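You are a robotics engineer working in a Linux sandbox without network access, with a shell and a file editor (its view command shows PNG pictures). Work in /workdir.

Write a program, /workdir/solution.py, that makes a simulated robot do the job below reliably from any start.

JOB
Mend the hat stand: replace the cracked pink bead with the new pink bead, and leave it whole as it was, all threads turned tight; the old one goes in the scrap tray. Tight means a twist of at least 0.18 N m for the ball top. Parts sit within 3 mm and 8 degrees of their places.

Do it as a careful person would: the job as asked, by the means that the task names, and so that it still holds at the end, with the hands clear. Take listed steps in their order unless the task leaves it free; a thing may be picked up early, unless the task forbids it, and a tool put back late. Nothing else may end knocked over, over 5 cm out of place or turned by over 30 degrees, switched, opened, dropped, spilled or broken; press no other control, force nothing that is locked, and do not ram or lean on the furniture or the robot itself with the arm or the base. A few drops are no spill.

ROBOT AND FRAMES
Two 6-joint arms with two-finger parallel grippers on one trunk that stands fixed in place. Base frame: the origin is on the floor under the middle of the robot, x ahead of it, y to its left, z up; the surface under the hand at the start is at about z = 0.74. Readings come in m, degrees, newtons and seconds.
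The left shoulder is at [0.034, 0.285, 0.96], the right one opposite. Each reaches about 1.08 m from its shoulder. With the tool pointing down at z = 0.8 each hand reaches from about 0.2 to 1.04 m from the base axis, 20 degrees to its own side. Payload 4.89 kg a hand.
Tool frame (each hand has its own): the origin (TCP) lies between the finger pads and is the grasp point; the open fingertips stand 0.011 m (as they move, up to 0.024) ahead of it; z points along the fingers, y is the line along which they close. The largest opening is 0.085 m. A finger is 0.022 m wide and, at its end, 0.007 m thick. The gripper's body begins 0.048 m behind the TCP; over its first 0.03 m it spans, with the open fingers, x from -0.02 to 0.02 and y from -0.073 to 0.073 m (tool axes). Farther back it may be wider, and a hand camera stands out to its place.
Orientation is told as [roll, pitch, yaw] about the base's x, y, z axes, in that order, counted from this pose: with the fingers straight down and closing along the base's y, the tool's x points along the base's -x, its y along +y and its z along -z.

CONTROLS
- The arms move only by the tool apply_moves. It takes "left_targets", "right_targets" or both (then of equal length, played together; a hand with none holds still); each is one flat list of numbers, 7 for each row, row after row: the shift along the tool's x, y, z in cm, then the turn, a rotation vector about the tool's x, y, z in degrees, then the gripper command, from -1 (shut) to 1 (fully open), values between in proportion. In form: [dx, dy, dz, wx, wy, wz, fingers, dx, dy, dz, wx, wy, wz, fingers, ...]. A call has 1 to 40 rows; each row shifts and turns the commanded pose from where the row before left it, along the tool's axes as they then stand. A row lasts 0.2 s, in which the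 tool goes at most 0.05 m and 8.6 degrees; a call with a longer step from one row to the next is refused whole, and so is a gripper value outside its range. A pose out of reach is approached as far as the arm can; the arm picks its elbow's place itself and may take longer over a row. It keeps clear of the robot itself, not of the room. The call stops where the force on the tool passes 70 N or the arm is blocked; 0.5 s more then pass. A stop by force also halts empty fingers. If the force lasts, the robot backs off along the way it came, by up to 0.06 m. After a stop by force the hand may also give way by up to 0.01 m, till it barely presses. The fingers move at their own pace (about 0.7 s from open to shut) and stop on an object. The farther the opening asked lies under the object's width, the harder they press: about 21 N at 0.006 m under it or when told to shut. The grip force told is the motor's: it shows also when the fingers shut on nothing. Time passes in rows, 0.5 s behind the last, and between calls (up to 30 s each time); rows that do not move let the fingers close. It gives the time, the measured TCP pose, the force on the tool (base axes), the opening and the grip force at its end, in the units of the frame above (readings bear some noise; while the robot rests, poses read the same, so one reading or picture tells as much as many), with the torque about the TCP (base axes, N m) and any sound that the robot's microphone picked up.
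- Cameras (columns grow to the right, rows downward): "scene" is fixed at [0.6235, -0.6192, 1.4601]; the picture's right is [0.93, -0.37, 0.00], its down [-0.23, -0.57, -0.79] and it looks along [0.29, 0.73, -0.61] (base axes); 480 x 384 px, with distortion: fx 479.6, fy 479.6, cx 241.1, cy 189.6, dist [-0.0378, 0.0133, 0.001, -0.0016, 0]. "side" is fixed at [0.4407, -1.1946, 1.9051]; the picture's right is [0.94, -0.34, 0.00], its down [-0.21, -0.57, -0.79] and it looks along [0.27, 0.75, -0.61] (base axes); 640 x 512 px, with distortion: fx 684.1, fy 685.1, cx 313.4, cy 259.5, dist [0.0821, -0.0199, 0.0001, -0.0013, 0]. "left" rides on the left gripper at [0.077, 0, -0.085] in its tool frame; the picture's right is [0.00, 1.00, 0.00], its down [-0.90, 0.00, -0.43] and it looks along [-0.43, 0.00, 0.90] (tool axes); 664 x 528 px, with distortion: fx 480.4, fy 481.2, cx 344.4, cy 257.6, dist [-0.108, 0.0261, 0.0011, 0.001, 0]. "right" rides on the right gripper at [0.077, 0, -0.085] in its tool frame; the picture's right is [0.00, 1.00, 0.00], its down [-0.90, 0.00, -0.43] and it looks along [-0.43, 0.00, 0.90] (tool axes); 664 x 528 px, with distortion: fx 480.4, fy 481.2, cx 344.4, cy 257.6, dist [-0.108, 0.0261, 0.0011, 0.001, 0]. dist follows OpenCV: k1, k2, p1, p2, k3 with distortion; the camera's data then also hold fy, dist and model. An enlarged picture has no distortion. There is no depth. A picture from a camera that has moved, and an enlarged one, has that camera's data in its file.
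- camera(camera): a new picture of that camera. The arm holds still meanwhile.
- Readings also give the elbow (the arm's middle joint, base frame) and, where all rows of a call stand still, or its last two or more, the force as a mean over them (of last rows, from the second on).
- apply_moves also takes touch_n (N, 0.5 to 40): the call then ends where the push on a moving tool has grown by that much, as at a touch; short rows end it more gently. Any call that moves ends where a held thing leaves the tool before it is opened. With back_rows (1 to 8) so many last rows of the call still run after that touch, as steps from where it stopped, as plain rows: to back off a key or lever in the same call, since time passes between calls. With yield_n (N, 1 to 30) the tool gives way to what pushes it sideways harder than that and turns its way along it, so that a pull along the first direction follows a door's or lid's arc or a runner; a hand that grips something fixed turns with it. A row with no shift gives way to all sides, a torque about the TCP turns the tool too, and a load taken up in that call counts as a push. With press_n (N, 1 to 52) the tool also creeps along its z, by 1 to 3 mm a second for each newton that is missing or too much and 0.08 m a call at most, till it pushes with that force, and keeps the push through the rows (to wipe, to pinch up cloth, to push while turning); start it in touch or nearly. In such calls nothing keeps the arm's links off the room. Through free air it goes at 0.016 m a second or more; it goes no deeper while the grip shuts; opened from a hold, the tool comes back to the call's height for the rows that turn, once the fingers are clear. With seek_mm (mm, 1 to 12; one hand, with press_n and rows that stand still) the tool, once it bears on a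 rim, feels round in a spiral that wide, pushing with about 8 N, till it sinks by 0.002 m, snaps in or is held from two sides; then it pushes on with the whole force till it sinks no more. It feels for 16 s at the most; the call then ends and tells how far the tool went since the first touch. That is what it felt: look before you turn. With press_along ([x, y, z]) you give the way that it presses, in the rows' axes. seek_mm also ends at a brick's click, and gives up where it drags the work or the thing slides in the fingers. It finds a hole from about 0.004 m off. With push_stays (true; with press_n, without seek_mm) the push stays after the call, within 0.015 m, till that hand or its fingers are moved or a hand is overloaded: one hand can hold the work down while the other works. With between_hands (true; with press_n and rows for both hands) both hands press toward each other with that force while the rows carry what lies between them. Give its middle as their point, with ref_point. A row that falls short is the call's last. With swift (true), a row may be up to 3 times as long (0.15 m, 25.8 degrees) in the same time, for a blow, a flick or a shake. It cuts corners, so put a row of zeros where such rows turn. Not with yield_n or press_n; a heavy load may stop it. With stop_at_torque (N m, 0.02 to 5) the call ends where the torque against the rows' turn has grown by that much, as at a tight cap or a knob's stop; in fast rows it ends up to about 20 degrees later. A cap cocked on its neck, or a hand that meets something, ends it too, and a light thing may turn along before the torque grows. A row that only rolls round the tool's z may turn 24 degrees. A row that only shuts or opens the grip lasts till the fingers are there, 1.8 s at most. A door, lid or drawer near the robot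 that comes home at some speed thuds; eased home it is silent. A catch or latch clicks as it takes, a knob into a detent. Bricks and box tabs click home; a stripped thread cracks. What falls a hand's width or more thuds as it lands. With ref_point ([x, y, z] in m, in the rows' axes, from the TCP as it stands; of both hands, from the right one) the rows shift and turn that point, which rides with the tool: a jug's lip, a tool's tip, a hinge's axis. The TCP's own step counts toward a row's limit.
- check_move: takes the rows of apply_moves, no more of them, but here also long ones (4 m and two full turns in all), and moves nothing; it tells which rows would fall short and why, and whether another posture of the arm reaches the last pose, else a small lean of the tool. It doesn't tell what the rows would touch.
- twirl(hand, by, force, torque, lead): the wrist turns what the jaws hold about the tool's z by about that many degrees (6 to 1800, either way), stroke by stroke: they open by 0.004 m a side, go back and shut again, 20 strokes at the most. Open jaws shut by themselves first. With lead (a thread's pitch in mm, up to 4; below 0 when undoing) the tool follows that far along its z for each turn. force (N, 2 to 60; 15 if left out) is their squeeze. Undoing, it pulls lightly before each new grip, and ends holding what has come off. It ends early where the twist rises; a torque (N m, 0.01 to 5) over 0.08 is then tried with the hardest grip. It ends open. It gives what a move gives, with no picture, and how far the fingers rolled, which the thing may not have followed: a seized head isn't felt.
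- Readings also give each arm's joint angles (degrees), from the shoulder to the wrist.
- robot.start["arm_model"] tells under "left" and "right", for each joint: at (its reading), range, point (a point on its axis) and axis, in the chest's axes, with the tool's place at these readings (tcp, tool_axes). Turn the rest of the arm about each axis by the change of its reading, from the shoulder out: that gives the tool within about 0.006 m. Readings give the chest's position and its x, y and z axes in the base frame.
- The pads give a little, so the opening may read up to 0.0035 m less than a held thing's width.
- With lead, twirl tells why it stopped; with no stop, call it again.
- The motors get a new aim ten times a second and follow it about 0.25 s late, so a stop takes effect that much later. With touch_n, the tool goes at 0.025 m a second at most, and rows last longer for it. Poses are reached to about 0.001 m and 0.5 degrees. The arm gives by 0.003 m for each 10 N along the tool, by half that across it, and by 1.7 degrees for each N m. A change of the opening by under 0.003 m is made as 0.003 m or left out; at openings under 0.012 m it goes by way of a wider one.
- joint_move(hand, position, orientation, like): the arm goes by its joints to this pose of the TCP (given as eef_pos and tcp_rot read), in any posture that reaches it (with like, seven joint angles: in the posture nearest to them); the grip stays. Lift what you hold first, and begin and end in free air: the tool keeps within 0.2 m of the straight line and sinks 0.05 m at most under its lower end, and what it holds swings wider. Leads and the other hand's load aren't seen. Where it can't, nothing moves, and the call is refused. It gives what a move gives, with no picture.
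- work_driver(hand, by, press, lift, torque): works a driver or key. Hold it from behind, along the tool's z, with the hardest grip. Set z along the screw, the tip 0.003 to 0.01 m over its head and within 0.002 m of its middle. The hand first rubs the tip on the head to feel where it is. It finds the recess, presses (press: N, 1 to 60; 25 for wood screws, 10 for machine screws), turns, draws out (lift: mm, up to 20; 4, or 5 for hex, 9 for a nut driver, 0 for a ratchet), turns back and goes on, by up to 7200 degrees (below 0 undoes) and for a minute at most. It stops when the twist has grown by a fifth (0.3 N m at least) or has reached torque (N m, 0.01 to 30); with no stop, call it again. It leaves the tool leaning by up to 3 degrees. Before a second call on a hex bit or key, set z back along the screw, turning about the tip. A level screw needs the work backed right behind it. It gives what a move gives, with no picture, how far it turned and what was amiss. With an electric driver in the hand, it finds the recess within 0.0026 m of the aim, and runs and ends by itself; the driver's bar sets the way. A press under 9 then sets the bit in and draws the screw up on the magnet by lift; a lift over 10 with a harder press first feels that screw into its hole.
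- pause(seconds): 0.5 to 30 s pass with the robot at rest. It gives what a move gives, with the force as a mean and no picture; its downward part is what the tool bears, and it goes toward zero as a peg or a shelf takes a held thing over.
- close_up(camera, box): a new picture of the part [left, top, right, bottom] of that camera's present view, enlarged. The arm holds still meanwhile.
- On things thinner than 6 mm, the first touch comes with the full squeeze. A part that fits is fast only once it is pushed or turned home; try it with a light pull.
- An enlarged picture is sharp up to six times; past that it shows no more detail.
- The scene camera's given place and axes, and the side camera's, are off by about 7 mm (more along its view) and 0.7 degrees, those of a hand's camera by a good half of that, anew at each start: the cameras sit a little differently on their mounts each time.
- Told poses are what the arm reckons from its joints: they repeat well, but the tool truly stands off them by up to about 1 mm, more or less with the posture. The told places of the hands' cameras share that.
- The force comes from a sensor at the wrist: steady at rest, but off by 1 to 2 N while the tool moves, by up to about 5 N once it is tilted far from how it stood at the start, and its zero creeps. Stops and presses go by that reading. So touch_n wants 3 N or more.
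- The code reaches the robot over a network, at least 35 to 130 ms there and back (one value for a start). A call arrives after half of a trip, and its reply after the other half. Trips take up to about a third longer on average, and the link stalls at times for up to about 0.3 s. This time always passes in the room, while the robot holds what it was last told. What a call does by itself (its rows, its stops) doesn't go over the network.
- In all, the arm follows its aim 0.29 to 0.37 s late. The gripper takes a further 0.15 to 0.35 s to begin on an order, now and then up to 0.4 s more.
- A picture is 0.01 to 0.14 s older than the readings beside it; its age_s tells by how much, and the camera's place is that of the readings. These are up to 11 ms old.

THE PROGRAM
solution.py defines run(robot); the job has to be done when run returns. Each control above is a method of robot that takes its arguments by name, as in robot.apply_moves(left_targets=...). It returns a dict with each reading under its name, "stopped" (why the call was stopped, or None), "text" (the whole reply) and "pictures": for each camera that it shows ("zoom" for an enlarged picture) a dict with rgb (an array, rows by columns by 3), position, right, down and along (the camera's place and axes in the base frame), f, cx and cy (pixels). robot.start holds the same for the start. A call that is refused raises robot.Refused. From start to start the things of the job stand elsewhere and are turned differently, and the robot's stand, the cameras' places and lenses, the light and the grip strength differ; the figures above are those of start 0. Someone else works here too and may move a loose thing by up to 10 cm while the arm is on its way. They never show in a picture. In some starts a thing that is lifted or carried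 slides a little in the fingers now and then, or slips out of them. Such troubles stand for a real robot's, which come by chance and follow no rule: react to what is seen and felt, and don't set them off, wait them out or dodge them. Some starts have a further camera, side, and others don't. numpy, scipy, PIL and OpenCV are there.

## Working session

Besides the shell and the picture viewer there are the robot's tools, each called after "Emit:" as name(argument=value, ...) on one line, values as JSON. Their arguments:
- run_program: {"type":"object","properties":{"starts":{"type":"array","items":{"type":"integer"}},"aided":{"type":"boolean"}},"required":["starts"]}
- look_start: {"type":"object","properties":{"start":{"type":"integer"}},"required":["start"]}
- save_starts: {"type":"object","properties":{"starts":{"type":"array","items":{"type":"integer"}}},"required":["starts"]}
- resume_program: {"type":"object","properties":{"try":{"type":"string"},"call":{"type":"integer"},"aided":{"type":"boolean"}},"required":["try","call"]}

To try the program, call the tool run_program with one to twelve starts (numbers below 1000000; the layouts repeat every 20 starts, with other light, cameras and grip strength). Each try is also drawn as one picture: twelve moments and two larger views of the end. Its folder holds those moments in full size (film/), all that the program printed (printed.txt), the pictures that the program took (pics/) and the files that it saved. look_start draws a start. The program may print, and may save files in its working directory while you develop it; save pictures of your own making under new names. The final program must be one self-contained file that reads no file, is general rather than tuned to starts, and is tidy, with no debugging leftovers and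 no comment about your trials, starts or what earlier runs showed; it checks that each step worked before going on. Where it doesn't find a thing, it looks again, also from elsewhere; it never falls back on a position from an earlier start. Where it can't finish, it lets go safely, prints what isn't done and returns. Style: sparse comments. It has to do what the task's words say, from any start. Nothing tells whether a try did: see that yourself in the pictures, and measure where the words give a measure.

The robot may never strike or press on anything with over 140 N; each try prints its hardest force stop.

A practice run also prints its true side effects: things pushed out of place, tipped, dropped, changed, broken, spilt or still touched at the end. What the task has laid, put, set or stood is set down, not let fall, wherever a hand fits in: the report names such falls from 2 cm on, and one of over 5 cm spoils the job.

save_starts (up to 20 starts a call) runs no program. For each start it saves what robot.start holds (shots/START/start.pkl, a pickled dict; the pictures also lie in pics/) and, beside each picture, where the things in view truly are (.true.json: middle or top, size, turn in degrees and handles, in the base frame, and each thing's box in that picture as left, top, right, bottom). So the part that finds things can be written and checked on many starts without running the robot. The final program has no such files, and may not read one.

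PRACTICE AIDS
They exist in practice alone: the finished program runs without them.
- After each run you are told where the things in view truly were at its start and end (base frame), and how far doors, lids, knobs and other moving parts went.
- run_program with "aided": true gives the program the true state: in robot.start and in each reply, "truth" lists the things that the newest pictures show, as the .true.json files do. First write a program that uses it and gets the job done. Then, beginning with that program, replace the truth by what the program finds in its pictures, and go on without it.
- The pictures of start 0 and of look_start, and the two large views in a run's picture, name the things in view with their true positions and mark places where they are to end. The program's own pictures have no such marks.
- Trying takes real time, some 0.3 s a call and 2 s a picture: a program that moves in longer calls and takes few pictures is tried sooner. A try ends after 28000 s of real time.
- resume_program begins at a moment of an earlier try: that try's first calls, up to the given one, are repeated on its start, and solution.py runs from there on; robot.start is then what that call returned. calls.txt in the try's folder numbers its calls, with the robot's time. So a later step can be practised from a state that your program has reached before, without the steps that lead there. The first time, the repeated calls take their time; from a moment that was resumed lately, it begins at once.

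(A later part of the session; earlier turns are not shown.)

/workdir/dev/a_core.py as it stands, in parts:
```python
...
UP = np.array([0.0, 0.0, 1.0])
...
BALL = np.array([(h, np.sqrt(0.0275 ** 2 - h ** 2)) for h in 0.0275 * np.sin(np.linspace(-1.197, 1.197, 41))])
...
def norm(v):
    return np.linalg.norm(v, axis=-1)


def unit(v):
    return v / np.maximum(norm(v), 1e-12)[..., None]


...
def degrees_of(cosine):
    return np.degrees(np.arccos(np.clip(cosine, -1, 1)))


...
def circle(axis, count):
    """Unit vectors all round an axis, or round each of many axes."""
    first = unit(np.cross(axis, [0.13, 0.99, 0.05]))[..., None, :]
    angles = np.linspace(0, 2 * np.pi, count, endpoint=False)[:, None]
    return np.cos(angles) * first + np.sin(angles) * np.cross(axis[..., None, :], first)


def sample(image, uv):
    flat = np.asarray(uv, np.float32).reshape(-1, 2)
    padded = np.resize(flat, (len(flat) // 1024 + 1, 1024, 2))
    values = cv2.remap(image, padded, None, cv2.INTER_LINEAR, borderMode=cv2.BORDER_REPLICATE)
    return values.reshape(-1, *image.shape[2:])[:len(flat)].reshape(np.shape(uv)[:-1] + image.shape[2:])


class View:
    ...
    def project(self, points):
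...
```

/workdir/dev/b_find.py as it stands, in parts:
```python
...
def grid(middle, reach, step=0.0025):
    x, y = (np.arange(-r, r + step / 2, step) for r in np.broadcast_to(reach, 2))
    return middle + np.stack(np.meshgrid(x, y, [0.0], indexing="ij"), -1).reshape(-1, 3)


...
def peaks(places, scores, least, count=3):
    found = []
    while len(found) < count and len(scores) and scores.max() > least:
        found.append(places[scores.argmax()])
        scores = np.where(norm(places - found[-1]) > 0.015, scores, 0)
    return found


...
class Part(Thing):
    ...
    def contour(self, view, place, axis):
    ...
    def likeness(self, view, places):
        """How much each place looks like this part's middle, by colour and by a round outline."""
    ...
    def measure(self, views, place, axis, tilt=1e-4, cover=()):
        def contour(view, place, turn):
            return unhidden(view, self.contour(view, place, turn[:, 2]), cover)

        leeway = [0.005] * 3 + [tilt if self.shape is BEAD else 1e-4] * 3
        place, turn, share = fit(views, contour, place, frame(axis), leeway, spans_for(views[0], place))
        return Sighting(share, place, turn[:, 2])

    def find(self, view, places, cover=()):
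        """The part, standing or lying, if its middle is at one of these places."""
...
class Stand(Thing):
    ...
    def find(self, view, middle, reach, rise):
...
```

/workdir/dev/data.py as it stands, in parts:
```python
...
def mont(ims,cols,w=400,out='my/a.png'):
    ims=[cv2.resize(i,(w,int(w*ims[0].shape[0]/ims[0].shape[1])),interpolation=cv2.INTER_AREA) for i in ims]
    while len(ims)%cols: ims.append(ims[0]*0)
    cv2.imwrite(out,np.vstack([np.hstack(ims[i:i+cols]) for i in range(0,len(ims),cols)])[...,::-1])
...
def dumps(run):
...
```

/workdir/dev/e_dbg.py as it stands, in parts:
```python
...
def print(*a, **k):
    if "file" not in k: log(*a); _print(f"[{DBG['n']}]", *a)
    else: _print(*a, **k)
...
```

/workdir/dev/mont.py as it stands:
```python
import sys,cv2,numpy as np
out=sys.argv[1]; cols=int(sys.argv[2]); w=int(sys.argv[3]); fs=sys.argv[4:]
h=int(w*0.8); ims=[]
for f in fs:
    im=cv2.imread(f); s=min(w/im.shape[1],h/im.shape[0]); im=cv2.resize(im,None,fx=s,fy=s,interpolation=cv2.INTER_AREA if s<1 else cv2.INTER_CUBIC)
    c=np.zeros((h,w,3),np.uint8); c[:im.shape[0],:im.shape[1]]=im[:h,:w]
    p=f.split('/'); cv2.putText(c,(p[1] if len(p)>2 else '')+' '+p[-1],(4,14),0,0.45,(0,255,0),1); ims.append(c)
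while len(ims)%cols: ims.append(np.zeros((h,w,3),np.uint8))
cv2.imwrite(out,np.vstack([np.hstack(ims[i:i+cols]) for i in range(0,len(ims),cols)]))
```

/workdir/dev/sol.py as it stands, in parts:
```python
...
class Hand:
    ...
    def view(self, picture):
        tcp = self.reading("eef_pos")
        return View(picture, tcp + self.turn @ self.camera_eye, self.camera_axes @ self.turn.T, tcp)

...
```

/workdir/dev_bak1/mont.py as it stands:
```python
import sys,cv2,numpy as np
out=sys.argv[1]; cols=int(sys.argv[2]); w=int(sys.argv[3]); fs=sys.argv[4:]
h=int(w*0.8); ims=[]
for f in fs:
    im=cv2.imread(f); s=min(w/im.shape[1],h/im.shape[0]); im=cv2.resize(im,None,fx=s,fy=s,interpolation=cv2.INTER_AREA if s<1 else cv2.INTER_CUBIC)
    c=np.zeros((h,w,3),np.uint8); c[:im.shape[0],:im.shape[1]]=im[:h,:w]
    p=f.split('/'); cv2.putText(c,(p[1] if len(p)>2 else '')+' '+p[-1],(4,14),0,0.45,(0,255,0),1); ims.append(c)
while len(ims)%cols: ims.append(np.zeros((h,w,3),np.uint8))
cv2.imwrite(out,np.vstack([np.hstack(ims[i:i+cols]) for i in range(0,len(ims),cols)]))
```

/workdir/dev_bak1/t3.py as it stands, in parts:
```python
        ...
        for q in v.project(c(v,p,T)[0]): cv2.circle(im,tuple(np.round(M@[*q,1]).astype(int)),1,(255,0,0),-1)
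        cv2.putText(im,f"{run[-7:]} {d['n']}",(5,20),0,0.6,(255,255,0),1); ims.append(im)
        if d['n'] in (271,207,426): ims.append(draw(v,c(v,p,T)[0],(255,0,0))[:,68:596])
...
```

Emit:
run_program(starts=[40,42,44,46,47,49,51,53], aided=true)

```text
start 40: the program ran to its end; ended at 570 s after 389 calls; force stops 0; side effects: none; picture: runs/011_start40/film.png
truly, at the start (base frame, m): hat stand foot middle [0.856, 0.073, 0.835], turned -97.0 degrees; white bead middle [0.856, 0.073, 0.785], turned -97.0 degrees; yellow bead middle [0.856, 0.073, 0.821], turned -97.0 degrees; pink bead middle [0.863, 0.187, 0.767], turned 68.0 degrees; teal bead middle [0.856, 0.073, 0.893], turned -97.0 degrees; ball top middle [0.856, 0.073, 0.937], turned -97.0 degrees; cracked pink bead middle [0.856, 0.073, 0.857], turned -97.0 degrees; scrap top [0.813, -0.116, 0.753], turned -90.0 degrees
truly, at the end (base frame, m): hat stand foot middle [0.855, 0.073, 0.835], turned -95.0 degrees; white bead middle [0.855, 0.073, 0.785], turned -95.0 degrees; yellow bead middle [0.855, 0.073, 0.821], turned -95.0 degrees; pink bead middle [0.855, 0.073, 0.857], turned 79.0 degrees; teal bead middle [0.855, 0.073, 0.893], turned -103.0 degrees; ball top middle [0.855, 0.073, 0.937], turned 100.0 degrees; cracked pink bead middle [0.813, -0.116, 0.771], turned -108.0 degrees; scrap top [0.813, -0.116, 0.753], turned -90.0 degrees
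[389] The hat stand is mended.
[389] end 570 tight T 0.29

start 42: the program ran to its end; ended at 589 s after 395 calls; force stops 0; side effects: none; picture: runs/011_start42/film.png
truly, at the start (base frame, m): hat stand foot middle [0.856, -0.053, 0.835], turned -74.0 degrees; white bead middle [0.856, -0.053, 0.785], turned -74.0 degrees; yellow bead middle [0.856, -0.053, 0.821], turned -74.0 degrees; pink bead middle [0.872, 0.121, 0.767], turned -156.0 degrees; teal bead middle [0.856, -0.053, 0.893], turned -74.0 degrees; ball top middle [0.856, -0.053, 0.937], turned -74.0 degrees; cracked pink bead middle [0.856, -0.053, 0.857], turned -74.0 degrees; scrap top [0.834, -0.21, 0.753], turned -84.0 degrees
truly, at the end (base frame, m): hat stand foot middle [0.854, -0.05, 0.835], turned -75.0 degrees; white bead middle [0.853, -0.05, 0.785], turned -75.0 degrees; yellow bead middle [0.853, -0.05, 0.821], turned -75.0 degrees; pink bead middle [0.853, -0.05, 0.857], turned -159.0 degrees; teal bead middle [0.854, -0.051, 0.893], turned -54.0 degrees; ball top middle [0.854, -0.05, 0.937], turned 138.0 degrees; cracked pink bead middle [0.831, -0.211, 0.771], turned -102.0 degrees; scrap top [0.834, -0.209, 0.753], turned -84.0 degrees
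[395] The hat stand is mended.
[395] end 589 tight T 0.33

start 44: the program ran to its end; ended at 1020 s after 656 calls; force stops 0; side effects: none; picture: runs/011_start44/film.png
truly, at the start (base frame, m): hat stand foot middle [0.889, -0.099, 0.835], turned -100.0 degrees; white bead middle [0.889, -0.099, 0.785], turned -100.0 degrees; yellow bead middle [0.889, -0.099, 0.821], turned -100.0 degrees; pink bead middle [0.769, -0.117, 0.767], turned 58.0 degrees; teal bead middle [0.889, -0.099, 0.893], turned -100.0 degrees; ball top middle [0.889, -0.099, 0.937], turned -100.0 degrees; cracked pink bead middle [0.889, -0.099, 0.857], turned -100.0 degrees; scrap top [0.813, -0.296, 0.753], turned -92.0 degrees; scrap tray middle [0.813, -0.296, 0.761], turned -92.0 degrees
truly, at the end (base frame, m): hat stand foot middle [0.887, -0.096, 0.835], turned -97.0 degrees; white bead middle [0.888, -0.096, 0.785], turned -97.0 degrees; yellow bead middle [0.888, -0.096, 0.821], turned -97.0 degrees; pink bead middle [0.888, -0.096, 0.857], turned 57.0 degrees; teal bead middle [0.887, -0.097, 0.893], turned -100.0 degrees; ball top middle [0.887, -0.096, 0.937], turned 9.0 degrees; cracked pink bead middle [0.812, -0.298, 0.771], turned -131.0 degrees; scrap top [0.813, -0.296, 0.753], turned -92.0 degrees
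[656] The hat stand is mended.
[656] end 1020 tight T 0.29

start 46: the program ran to its end; ended at 1050 s after 664 calls; force stops 0; side effects: none; picture: runs/011_start46/film.png
truly, at the start (base frame, m): hat stand foot middle [0.88, 0.088, 0.835], turned -102.0 degrees; white bead middle [0.88, 0.088, 0.785], turned -102.0 degrees; yellow bead middle [0.88, 0.088, 0.821], turned -102.0 degrees; pink bead middle [0.864, 0.321, 0.767], turned -89.0 degrees; teal bead middle [0.88, 0.088, 0.893], turned -102.0 degrees; ball top middle [0.88, 0.088, 0.937], turned -102.0 degrees; cracked pink bead middle [0.88, 0.088, 0.857], turned -102.0 degrees; scrap top [0.825, -0.097, 0.753], turned -83.0 degrees
truly, at the end (base frame, m): hat stand foot middle [0.879, 0.088, 0.835], turned -101.0 degrees; white bead middle [0.879, 0.088, 0.785], turned -101.0 degrees; yellow bead middle [0.879, 0.088, 0.821], turned -101.0 degrees; pink bead middle [0.879, 0.088, 0.857], turned -105.0 degrees; teal bead middle [0.879, 0.088, 0.893], turned -101.0 degrees; ball top middle [0.879, 0.088, 0.937], turned 3.0 degrees; cracked pink bead middle [0.824, -0.098, 0.771], turned -42.0 degrees; scrap top [0.825, -0.097, 0.753], turned -83.0 degrees
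[664] The hat stand is mended.
[664] end 1050 tight T 0.29

start 47: the program ran to its end; ended at 602 s after 413 calls; force stops 0; side effects: none; picture: runs/011_start47/film.png
truly, at the start (base frame, m): hat stand foot middle [0.798, 0.043, 0.835], turned -79.0 degrees; white bead middle [0.798, 0.043, 0.785], turned -79.0 degrees; yellow bead middle [0.798, 0.043, 0.821], turned -79.0 degrees; pink bead middle [0.759, 0.27, 0.767], turned -61.0 degrees; teal bead middle [0.798, 0.043, 0.893], turned -79.0 degrees; ball top middle [0.798, 0.043, 0.937], turned -79.0 degrees; cracked pink bead middle [0.798, 0.043, 0.857], turned -79.0 degrees; scrap top [0.773, -0.181, 0.753], turned -91.0 degrees; scrap tray middle [0.773, -0.181, 0.761], turned -91.0 degrees
truly, at the end (base frame, m): hat stand foot middle [0.799, 0.04, 0.835], turned -77.0 degrees; white bead middle [0.799, 0.04, 0.785], turned -78.0 degrees; yellow bead middle [0.799, 0.04, 0.821], turned -78.0 degrees; pink bead middle [0.799, 0.04, 0.857], turned -81.0 degrees; teal bead middle [0.799, 0.04, 0.893], turned -124.0 degrees; ball top middle [0.799, 0.04, 0.937], turned 99.0 degrees; cracked pink bead middle [0.771, -0.181, 0.771], turned -70.0 degrees; scrap top [0.773, -0.182, 0.753], turned -91.0 degrees
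[413] The hat stand is mended.
[413] end 602 tight T 0.34

start 49: the program ran to its end; ended at 779 s after 484 calls; force stops 0; side effects: none; picture: runs/011_start49/film.png
truly, at the start (base frame, m): hat stand foot middle [0.818, 0.035, 0.835], turned -115.0 degrees; white bead middle [0.818, 0.035, 0.785], turned -115.0 degrees; yellow bead middle [0.818, 0.035, 0.821], turned -115.0 degrees; pink bead middle [0.689, -0.003, 0.767], turned -25.0 degrees; teal bead middle [0.818, 0.035, 0.893], turned -115.0 degrees; ball top middle [0.818, 0.035, 0.937], turned -115.0 degrees; cracked pink bead middle [0.818, 0.035, 0.857], turned -115.0 degrees; scrap top [0.777, -0.19, 0.753], turned -88.0 degrees; scrap tray middle [0.777, -0.19, 0.761], turned -88.0 degrees; mending board middle [0.851, 0.012, 0.744], turned -88.0 degrees
truly, at the end (base frame, m): hat stand foot middle [0.82, 0.036, 0.835], turned -113.0 degrees; white bead middle [0.82, 0.036, 0.785], turned -113.0 degrees; yellow bead middle [0.82, 0.036, 0.821], turned -113.0 degrees; pink bead middle [0.82, 0.036, 0.857], turned -29.0 degrees; teal bead middle [0.82, 0.036, 0.893], turned -114.0 degrees; ball top middle [0.82, 0.036, 0.937], turned 36.0 degrees; cracked pink bead middle [0.775, -0.193, 0.771], turned -106.0 degrees; scrap top [0.777, -0.19, 0.753], turned -88.0 degrees
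[484] The hat stand is mended.
[484] end 779 tight T 0.28

start 51: the program ran to its end; ended at 607 s after 436 calls; force stops 0; side effects: none; picture: runs/011_start51/film.png
truly, at the start (base frame, m): hat stand foot middle [0.844, 0.053, 0.835], turned -75.0 degrees; white bead middle [0.844, 0.053, 0.785], turned -75.0 degrees; yellow bead middle [0.844, 0.053, 0.821], turned -75.0 degrees; pink bead middle [0.873, 0.216, 0.767], turned 104.0 degrees; teal bead middle [0.844, 0.053, 0.893], turned -75.0 degrees; ball top middle [0.844, 0.053, 0.937], turned -75.0 degrees; cracked pink bead middle [0.844, 0.053, 0.857], turned -75.0 degrees; scrap top [0.876, -0.083, 0.753], turned -149.0 degrees
truly, at the end (base frame, m): hat stand foot middle [0.844, 0.059, 0.835], turned -80.0 degrees; white bead middle [0.844, 0.059, 0.785], turned -80.0 degrees; yellow bead middle [0.844, 0.059, 0.821], turned -80.0 degrees; pink bead middle [0.843, 0.059, 0.857], turned 83.0 degrees; teal bead middle [0.843, 0.058, 0.893], turned -79.0 degrees; ball top middle [0.844, 0.059, 0.937], turned 142.0 degrees; cracked pink bead middle [0.878, -0.081, 0.771], turned -79.0 degrees; scrap top [0.876, -0.083, 0.753], turned -149.0 degrees
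[436] The hat stand is mended.
[436] end 607 tight T 0.28

start 53: the program ran to its end; ended at 651 s after 439 calls; force stops 0; side effects: none; picture: runs/011_start53/film.png
truly, at the start (base frame, m): hat stand foot middle [0.849, 0.093, 0.835], turned -58.0 degrees; white bead middle [0.849, 0.093, 0.785], turned -58.0 degrees; yellow bead middle [0.849, 0.093, 0.821], turned -58.0 degrees; pink bead middle [0.745, 0.225, 0.767], turned 21.0 degrees; teal bead middle [0.849, 0.093, 0.893], turned -58.0 degrees; ball top middle [0.849, 0.093, 0.937], turned -58.0 degrees; cracked pink bead middle [0.849, 0.093, 0.857], turned -58.0 degrees; scrap top [0.782, -0.078, 0.753], turned -94.0 degrees; scrap tray middle [0.782, -0.078, 0.761], turned -94.0 degrees
truly, at the end (base frame, m): hat stand foot middle [0.849, 0.096, 0.835], turned -59.0 degrees; white bead middle [0.849, 0.096, 0.785], turned -60.0 degrees; yellow bead middle [0.849, 0.096, 0.821], turned -60.0 degrees; pink bead middle [0.849, 0.096, 0.857], turned 6.0 degrees; teal bead middle [0.849, 0.096, 0.893], turned 102.0 degrees; ball top middle [0.849, 0.096, 0.937], turned 107.0 degrees; cracked pink bead middle [0.78, -0.078, 0.771], turned -66.0 degrees; scrap top [0.782, -0.078, 0.753], turned -94.0 degrees
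[242] Setback: the teal bead slipped out of the fingers
[439] The hat stand is mended.
[439] end 651 tight T 0.36
```

View /workdir/runs/011_start53/film.png

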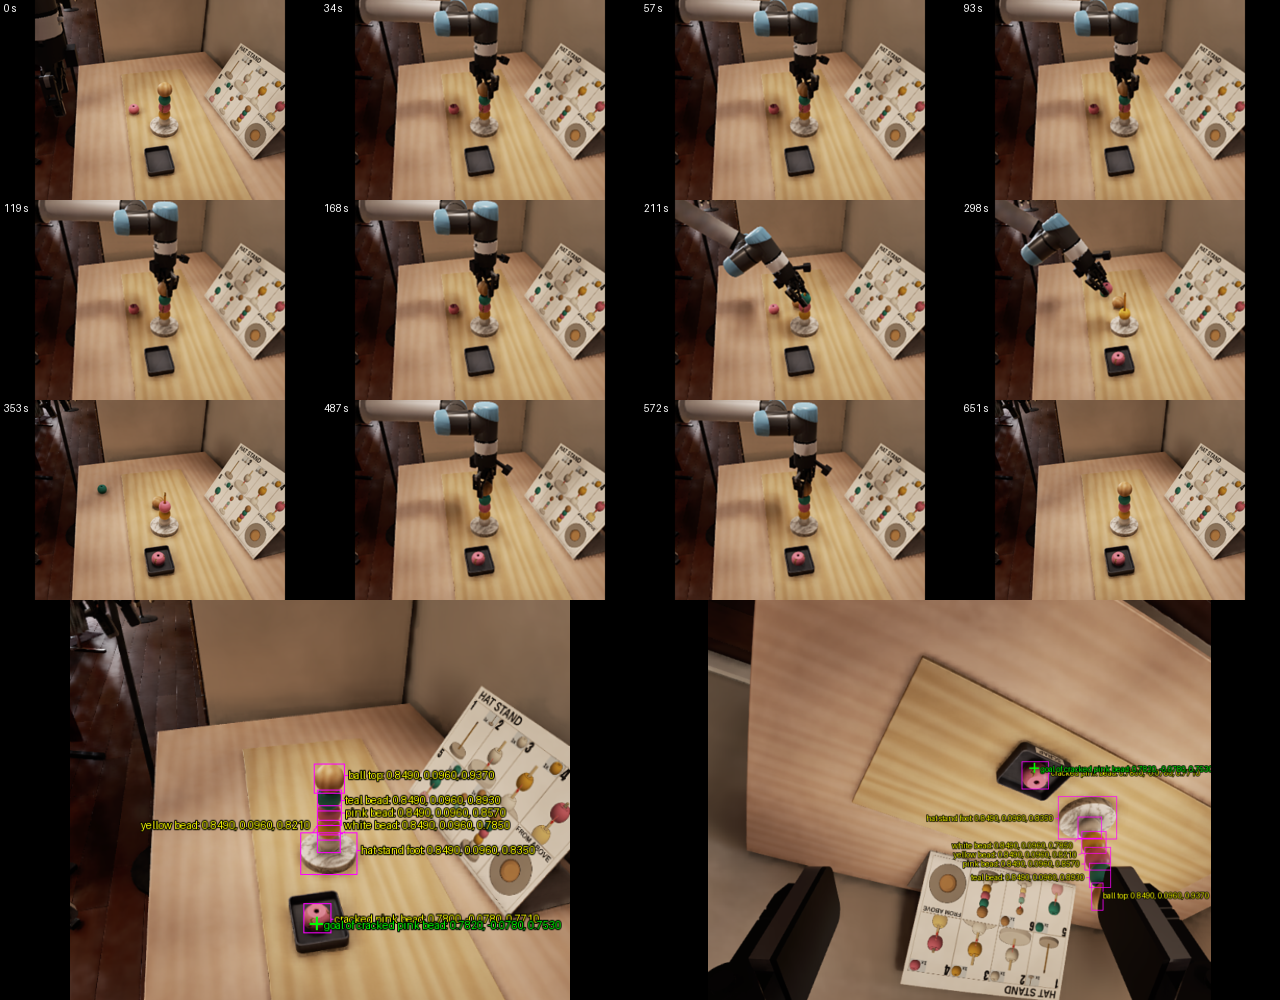

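```bash
cd /workdir; awk '/put_bead_on teal/{f=1} f{print; c++} c>34{exit}' runs/011_start53/log.txt | cut -c1-165; echo; grep -h "NOT SEEN\|SOUND\|HOLE" runs/011_*/log.txt; for s in 40 42 44 46 47 49 51 53; do echo -n "$s: "; grep -h "centre" runs/011_start$s/log.txt | cut -d']' -f2 | cut -c1-24 | tr '\n' ' '; grep -c "comes_off" runs/011_start$s/log.txt; done
```

```text
[229 t=319 r=393] == put_bead_on teal bead
[229 t=319 r=394]   plan teal bead left [814.1 343.6 774.3] y174 p35
[232 t=325 r=397]   put teal bead [817.7 343.3 767.8] s1.00 ax[0.0, -0.0, 1.0]  err[-1.3  0.3  0.8] tilt0
[232 t=325 r=397]   plan teal bead left [813.9 343.6 775. ] y174 p35
[236 t=331 r=401]     spot teal bead tool[-0.8 -0.7  8.4] at[818.5 343.5 767.9] s0.97 tilt1.1 err[-0.5  0.5  0.9] tilt0 w0.0603 F[-0.6 -1.   0.5]
[241 t=336 r=408]     spot teal bead tool[-0.6 -0.1  8.3] at[818.8 343.5 811.1] s0.81 tilt1.3 err[-0.2  0.5  1.1] tilt0 w0.0429 F[-0.4 -1.2  0. ]
[242 t=338 r=410] Setback: the teal bead slipped out of the fingers
[242 t=338 r=410] ^^^ setback
[242 t=338 r=410] == recover
[244 t=343 r=412] == find_missing
[251 t=353 r=420]   put teal bead [617.5 429.9 765.7] s0.83 ax[-0.0, 0.0, 1.0]  err[  0.5 -11.1   7.7] tilt180
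[251 t=353 r=420] == put_bead_on teal bead
[251 t=353 r=420]   plan teal bead left [614.  428.3 772.9] y-155 p35
[254 t=361 r=425]   put teal bead [616.2 439.8 758. ] s0.92 ax[0.0, 0.0, 1.0]  err[-0.8 -1.2  0. ] tilt180
[254 t=361 r=425]   plan teal bead left [612.8 438.2 765.2] y-154 p35
[257 t=364 r=427]   put teal bead [616.1 440.1 758.2] s0.95 ax[0.0, 0.0, 1.0]  err[-0.9 -0.9  0.2] tilt180
[257 t=364 r=428]   plan teal bead left [612.7 438.5 765.3] y-154 p35
[261 t=370 r=431]     spot teal bead tool[ 0.8 -0.4  8.3] at[616.8 440.6 758.6] s0.96 tilt0.8 err[-0.2 -0.4  0.6] tilt180 w0.0603 F[-0.2 -1.3  1.3]
[267 t=377 r=437]     spot teal bead tool[-0.9 -0.1  8.7] at[617.3 440.5 810.7] s0.85 tilt0.9 err[0.3 0.5 0.7] tilt179 w0.0435 F[ 0.1 -1.6  0.3]
[270 t=383 r=442]     spot teal bead tool[-0.9 -0.1  8.7] at[779.9  98.9 933.6] s0.88 tilt0.4 err[-0.1 -0.1  0.6] tilt180 w0.0435 F[-0.4 -1.3  0.9]
[270 t=383 r=442]   put hat stand [849.   93.7 748.4] s0.90 ax[0.0, 0.0, 1.0]  err[-1.  -0.3] tilt0
[273 t=386 r=446]     spot teal bead tool[-0.8 -0.1  8.6] at[848.3  93.3 956.2] s0.88 tilt1.1 err[0.3 0.3 0.2] tilt179 w0.0435 F[-0.6 -1.5  0.9]
[280 t=396 r=459]     spot teal bead tool[-0.8 -0.1  8.6] at[849.8  94.2 893.5] s0.78 tilt0.7 err[-0.2  0.2  0.5] tilt180 w0.0435 F[-0.5 -1.9  1. ]
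[280 t=396 r=459]   let_go [849.8  94.2 893.5] F [-0.5 -1.9  1. ]
[285 t=402 r=464]   put hat stand [850.1  93.8 748.5] s0.83 ax[0.0, 0.0, 1.0]  err[ 0.1 -0.2] tilt0
[285 t=402 r=465] == put_ball_on
[285 t=402 r=465]   plan ball top left [858.3 239.3 775.1] y-173 p0
[288 t=406 r=468]   put ball top [858.9 238.8 775.7] s0.94 ax[0.0, -0.0, 1.0]  err[-0.1 -0.2  0.7] tilt0
[288 t=406 r=468]   plan ball top left [858.9 238.8 775.7] y-173 p0
[292 t=412 r=472]     spot ball top tool[ 0.2 -0.8  1.7] at[859.3 238.9 773.9] s0.81 tilt0.0 err[ 0.3 -0.1 -1.1] tilt0 w0.0693 F[ 0.2 -0.1  0.9]
[300 t=421 r=480]     spot ball top tool[-0.2 -0.1 -0.3] at[859.4 239.2 819.1] s0.70 tilt0.0 err[ 0.4  0.2 -0.9] tilt0 w0.0545 F[ 0.1 -0.5 -0.3]
[304 t=433 r=491]     spot ball top tool[ 0.  -0.2 -0.9] at[827.4 114.7 963.7] s0.76 tilt0.4 err[ 0.4 -0.3 -0.3] tilt1 w0.0545 F[-0.2 -0.5  0.3]
[304 t=433 r=491]   put hat stand [849.3  94.5 748.2] s0.85 ax[0.0, 0.0, 1.0]  err[-0.7  0.5] tilt0
[307 t=436 r=494]     spot ball top tool[-0.4 -0.1  0. ] at[849.1  94.9 963.2] s0.76 tilt0.4 err[ 0.1 -0.1 -0.8] tilt1 w0.0545 F[-0.4 -0.2  0. ]
[314 t=445 r=506]     spot ball top tool[-0.  -0.2 -0.5] at[849.8  94.1 943.8] s0.76 tilt0.2 err[-0.2  0.1 -0.2] tilt0 w0.0545 F[-0.3 -2.5  0.9]

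[140 t=207 r=268]   HOLE [-0.47, -0.32, 0.83] tilt 145.62185604843782
[203 t=302 r=355]   NOT SEEN new pink bead
[314 t=494 r=525]   HOLE [0.98, 0.19, 0.04] tilt 92.39001394976918
40:    centre left 0 150 [85    centre left 0 150 [85 3
42:    centre right 0 150 [8    centre right 0 150 [8 2
44:    centre right -5 60 [8    centre right -5 60 [8 3
46:    centre left -5 60 [88    centre left -5 60 [87 3
47:    centre left 0 150 [79    centre left 0 150 [79 2
49:    centre left 0 150 [81    centre left 0 150 [81 2
51:    centre left 0 150 [84    centre left 0 150 [84 3
53:    centre left 0 150 [84    centre left 0 150 [84 2
```

```bash
cd /workdir && grep -l "NOT SEEN" runs/011_*/log.txt; grep -l HOLE runs/011_*/log.txt; grep -B6 -A8 "NOT SEEN" runs/011_*/log.txt | cut -d- -f2- | cut -c1-150; for s in 40 42 44 46 47 49 51 53; do echo -n "$s: "; grep -h "put new pink" runs/011_start$s/log.txt | sed 's/.*bead \(\[[^]]*\]\).*/\1/' | tr '\n' ' '; echo; done; grep -h -B2 -A12 HOLE runs/011_start49/log.txt | grep "==\|HOLE\|put \|plan" | cut -c1-130
```

```text
runs/011_start49/log.txt
runs/011_start49/log.txt
[192 t=289 r=343]   let_go [ 774.6 -193.1  773.1] F [-0.7  0.   0.7]
[197 t=295 r=347]   put cracked pink bead [ 774.  -192.6  772. ] s0.78 ax[-0.0, -0.0, 1.0]  err[-0.   0.4  1. ] tilt0
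[197 t=295 r=347] == put_bead_on new pink bead
[197 t=295 r=348]   plan new pink bead left [687.8  -0.6 780.8] y-194 p35
[200 t=299 r=352]   put new pink bead [741.  -56.4 768.3] s0.88 ax[0.0, -0.0, 1.0]  err[-1.   0.6  1.3] tilt0
[200 t=299 r=352]   plan new pink bead left [737.2 -56.  775.4] y-186 p35
runs/011_start49/log.txt:[203 t=302 r=355]   NOT SEEN new pink bead
[206 t=306 r=357]   put new pink bead [741.1 -58.2 768.7] s0.88 ax[0.0, 0.0, 1.0]  err[-0.9 -1.2  1.7] tilt0
[206 t=306 r=358]   plan new pink bead left [737.4 -57.8 775.8] y-186 p35
[209 t=309 r=361]   put new pink bead [739.5 -57.4 771. ] s0.64 ax[-0.0, 0.98, 0.22]  err[-2.5 -0.4  4. ] tilt0
[209 t=309 r=361]   plan new pink bead left [739.2 -53.8 778.2] y-86 p-20
[212 t=316 r=365]   put new pink bead [742.5 -57.1 768.8] s0.92 ax[-0.0, 0.0, 1.0]  err[ 0.5 -0.1  1.8] tilt0
[212 t=316 r=366]   plan new pink bead left [738.8 -56.7 775.9] y-186 p35
[215 t=322 r=369]   put new pink bead [741.7 -57.2 768.5] s0.99 ax[0.0, 0.0, 1.0]  err[-0.3 -0.2  1.5] tilt0
[215 t=322 r=370]   plan new pink bead left [738.  -56.8 775.6] y-186 p35
40: [863.4 187.2 766.6] [862.4 187.6 768.9] 
42: [871.5 123.3 768.5] [871.5 120.4 768.5] 
44: [ 769.9 -117.6  769.7] [ 768.9 -117.1  769.7] 
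46: [859.3 320.5 768.2] [861.8 320.7 769. ] [862.8 320.6 767.1] [863.1 321.3 768.4] 
47: [756.7 268.  768.4] [758.1 269.3 769.3] 
49: [691.4  -1.5 773.6] [741.  -56.4 768.3] [741.1 -58.2 768.7] [739.5 -57.4 771. ] [742.5 -57.1 768.8] [741.7 -57.2 768.5] 
51: [876.7 213.7 766. ] [873.5 216.6 768. ] [872.8 216.7 768.9] 
53: [747.2 225.7 770.7] [743.8 224.8 768.5] 
[140 t=207 r=268]   put ball top [788.  172.8 776.1] s0.95 ax[0.0, -0.0, 1.0]  err[-0.  -0.2  1.1] tilt0
[140 t=207 r=268]   HOLE [-0.47, -0.32, 0.83] tilt 145.62185604843782
[140 t=207 r=268] == take_bead_off
[140 t=207 r=269]   plan teal bead left [817.1  36.9 899.7] y152 p35
[143 t=211 r=271]   put hat stand [820.4  35.2 749. ] s0.76 ax[0.0, 0.0, 1.0]  err[ 0.4 -0.8] tilt0
[143 t=211 r=272]   plan teal bead left [817.1  37.  900.2] y152 p35
[155 t=227 r=285] == park 
[168 t=245 r=302]   put teal bead [792.2 283.  768. ] s0.95 ax[0.0, 0.0, 1.0]  err[-0.8  0.   1. ] tilt0
[310 t=480 r=517]   plan ball top left [787.7 174.9 776.8] y-169 p0
[314 t=494 r=525]   put ball top [787.7 174.8 777.6] s0.94 ax[0.82, 0.09, 0.56]  err[ 0.7 -0.2  0.6] tilt90
[314 t=494 r=525]   HOLE [0.98, 0.19, 0.04] tilt 92.39001394976918
[314 t=494 r=525]   plan ball top left [787.7 174.8 777.6] y-169 p55
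[317 t=499 r=528]   put ball top [787.6 174.6 776.5] s0.97 ax[-0.98, -0.19, -0.04]  err[ 0.6 -0.4 -0.5] tilt90
[317 t=499 r=529]   plan ball top left [787.6 174.6 776.5] y-169 p55
[326 t=511 r=539] == park  
[339 t=531 r=558]   put ball top [789.9 172.1 775.2] s0.92 ax[-0.0, -0.0, 1.0]  err[ 0.9 -0.9  0.2] tilt0
[339 t=531 r=558] == put_ball_on
```

```bash
cd /workdir && cat > dev/t4.py <<'E'
from data import *
run=sys.argv[1]; ns=[int(x) for x in sys.argv[3:]]; name=sys.argv[2]; ims=[]
for d,v,b in dumps(run):
    if d['n'] not in ns: continue
    t=[x for x in b.things if name in x.name][0]; tr=d['truth'].get({'new pink bead':'pink bead','hat stand':'hat stand foot'}.get(t.name,t.name)); p=np.array(tr['centre']) if tr else t.place
    r=b.find(v,t); print(d['n'],r,tr and tr['centre'])
    u=v.project(p); W=int(1.5*0.0275*480/norm(p-v.eye)); S=200/W
    M=np.array([[S,0,-S*u[0]+W*S],[0,S,-S*u[1]+W*S]]); im=cv2.warpAffine(v.rgb,M,(400,400),flags=cv2.INTER_CUBIC).clip(0,255).astype(np.uint8)
    if r:
        for q in v.project(t.contour(v,r.place,r.axis)[0]): cv2.circle(im,tuple(np.round(M@[*q,1]).astype(int)),1,(0,255,0),-1)
    cv2.putText(im,f"{d['n']}",(5,20),0,0.6,(255,255,0),1); ims.append(im)
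    if len(ns)<4: ims.append((v.rgb*(0.6+0.4*v.open[...,None])).astype(np.uint8)[:,68:596])
mont(ims,4,330,out=f'my/{name[:3]}.png')
E
python dev/t4.py runs/011_start49 ball 140 314; python dev/t4.py runs/011_start49 new 203 209; python dev/mont.py my/a.png 1 1320 my/bal.png my/new.png
```

```text
140 Sighting(share=np.float64(0.953125), place=array([0.79, 0.17, 0.78]), axis=array([ 0., -0.,  1.])) [0.788, 0.173, 0.775]
314 Sighting(share=np.float64(0.9375), place=array([0.79, 0.17, 0.78]), axis=array([0.82, 0.09, 0.56])) [0.787, 0.175, 0.777]
203 None [0.742, -0.057, 0.767]
209 None [0.742, -0.057, 0.767]
```

View /workdir/my/a.png

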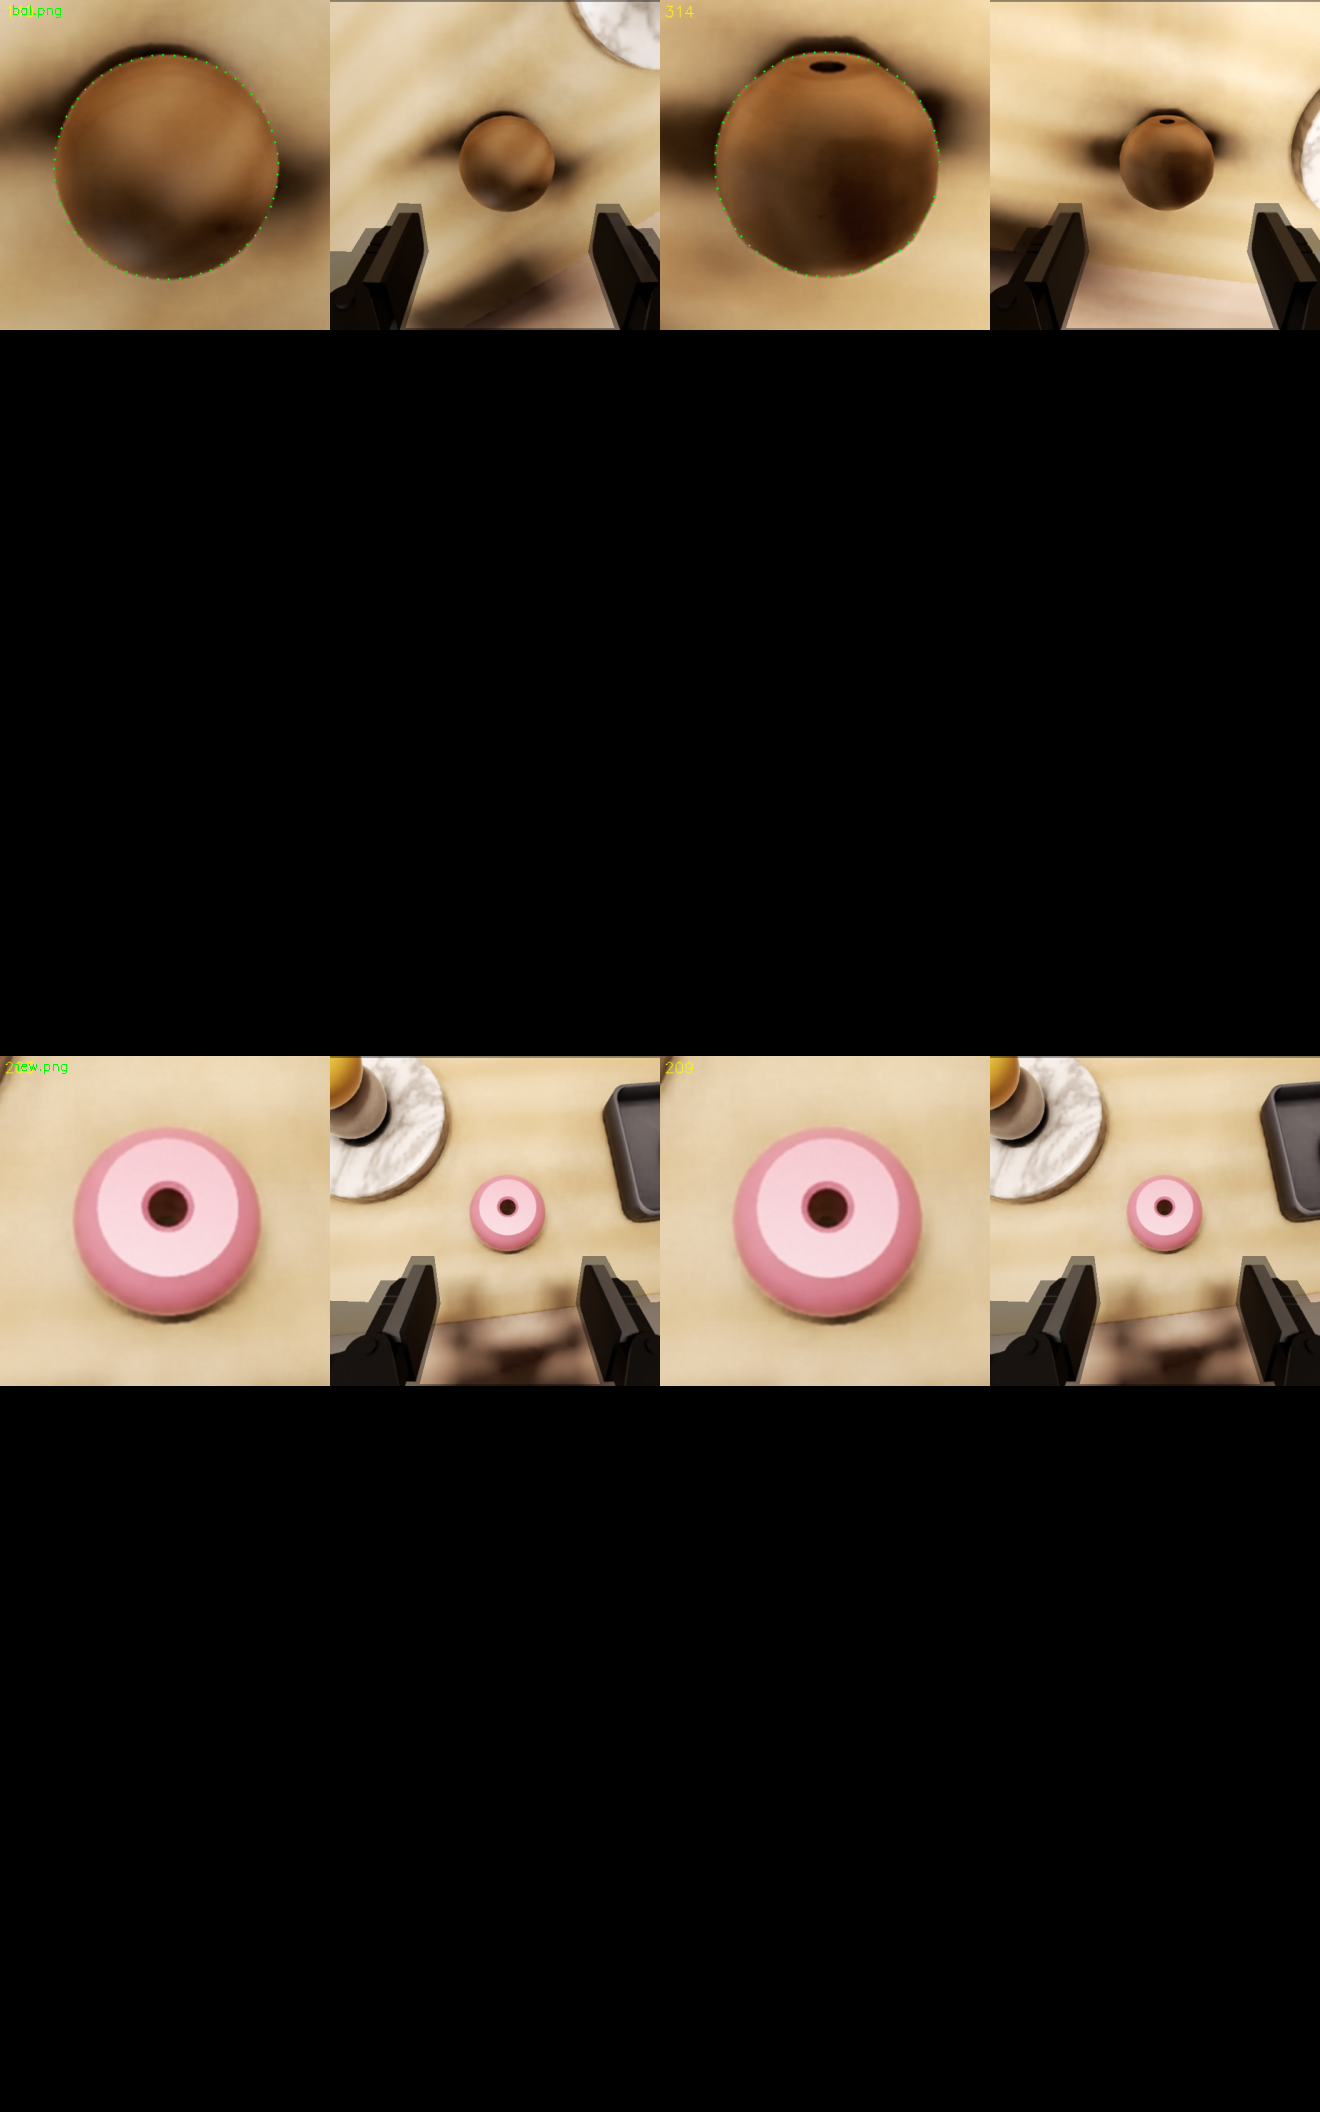

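```bash
cd /workdir && cat > dev/t5.py <<'E'
from data import *
for d,v,b in dumps('runs/011_start49'):
    if d['n'] not in (200,203,206,209,212,215): continue
    t=b.new; places=grid(np.r_[t.place[:2],b.level+t.half],0.115); sc=t.likeness(v,places)
    print(d['n'],'level',b.level,'max',sc.max().round(2))
    for g in peaks(places,sc,0.2):
        m=t.measure([v],g,UP); m2=t.measure([v],m.place,UP); print('   ',g*1000,m.place*1000,round(m.share,2),m2.place*1000,round(m2.share,2))
E
python dev/t5.py
cat > dev/t6.py <<'E'
from data import *
def depth(view, middle):
    sight = unit(view.eye - middle)
    ways = np.concatenate([np.cos(a) * sight + np.sin(a) * circle(sight, int(1 + 200 * np.sin(a))) for a in np.radians(np.arange(0, 70, 1.5))])
    mouths, spokes = middle + BALL[-1, 0] * ways[:, None], circle(ways, 10)
    light = view.tone.mean(2)
    inner, outer = (view.project(mouths + r * spokes) for r in (0.0028, 0.0056))
    depth = np.sort(sample(light, outer) - sample(light, inner), axis=1)[:, 1] * sample(view.open, outer).min(1)
    return round(float(depth.max()),2), round(degrees_of(ways[depth.argmax()]@sight))
for run in sorted(glob.glob('runs/011_*')+glob.glob('runs/009_*')):
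    out=[]
    for d,v,b in dumps(run):
        if d['wanted']=='ball top':
            r=b.find(v,b.ball)
            if r: out.append((d['n'],*depth(v,r.place),d['truth']['ball top']['tilt']))
    print(run,out)
E
python dev/t6.py
```

```text
200 level 0.7485754997470999 max 0.84
    [741.42 -56.48 766.58] [740.97 -56.39 768.27] 0.88 [740.96 -56.38 768.29] 0.88
    [756.42 -68.98 766.58] [756.01 -68.84 770.18] 0.14 [755.47 -68.3  771.61] 0.14
203 level 0.7485754997470999 max 0.9
    [738.47 -58.89 766.58] [739.74 -57.57 764.85] 0.29 [739.76 -57.24 764.75] 0.29
    [753.47 -56.39 766.58] [751.6  -57.37 769.04] 0.15 [751.37 -57.59 770.1 ] 0.17
    [740.97 -43.89 766.58] [741.71 -46.51 765.09] 0.1 [740.27 -47.14 766.8 ] 0.1
206 level 0.7485754997470999 max 0.87
    [740.97 -58.89 766.58] [741.14 -58.23 768.65] 0.88 [741.13 -58.23 768.68] 0.88
    [755.97 -58.89 766.58] [752.04 -58.4  766.58] 0.17 [751.41 -59.45 767.47] 0.14
209 level 0.7485754997470999 max 0.91
    [738.63 -58.23 766.58] [739.4  -57.73 765.42] 0.32 [739.42 -57.74 765.34] 0.31
    [753.63 -58.23 766.58] [751.32 -58.84 769.49] 0.13 [751.   -59.61 769.65] 0.14
212 level 0.7485754997470999 max 0.85
    [741.98 -59.92 766.58] [742.53 -57.05 768.77] 0.92 [742.53 -57.04 768.79] 0.92
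    [744.48 -74.92 766.58] [744.22 -72.11 768.75] 0.21 [743.63 -70.46 769.96] 0.19
    [739.48 -44.92 766.58] [741.32 -56.8  757.98] 0.3 [741.09 -57.78 757.17] 0.31
215 level 0.7485754997470999 max 0.91
    [740.04 -57.05 766.58] [741.71 -57.22 768.45] 0.99 [741.68 -57.22 768.51] 0.96
    [755.04 -57.05 766.58] [751.89 -57.49 767.7 ] 0.12 [751.26 -57.56 770.5 ] 0.14
runs/009_start1 [(153, 0.06, 16, 0), (269, 0.07, 19, 0)]
runs/009_start16 [(144, 0.06, 55, 0), (259, 0.07, 51, 0)]
runs/009_start3 [(282, 0.07, 43, 0), (411, 0.11, 31, 0)]
runs/009_start9 [(135, 0.08, 45, 0), (255, 0.08, 30, 0), (302, 0.08, 60, 0), (305, 0.07, 33, 0), (351, 0.06, 51, 0), (354, 0.06, 50, 0)]
runs/011_start40 [(133, 0.06, 43, 0), (250, 0.08, 51, 0)]
runs/011_start42 [(142, 0.09, 40, 0), (256, 0.11, 45, 0)]
runs/011_start44 [(278, 0.09, 57, 0), (397, 0.09, 56, 0)]
runs/011_start46 [(281, 0.12, 52, 0), (407, 0.12, 51, 0)]
runs/011_start47 [(147, 0.05, 63, 0), (263, 0.1, 6, 0)]
runs/011_start49 [(140, 0.22, 51, 0), (279, 0.05, 38, 0), (283, 0.08, 42, 0), (306, 0.08, 68, 90), (310, 0.03, 44, 90), (314, 1.26, 62, 90), (317, 0.08, 64, 90), (339, 0.08, 52, 0), (342, 0.09, 39, 0)]
runs/011_start51 [(146, 0.09, 63, 0), (270, 0.07, 27, 0)]
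runs/011_start53 [(143, 0.06, 24, 0), (288, 0.11, 3, 0)]
```

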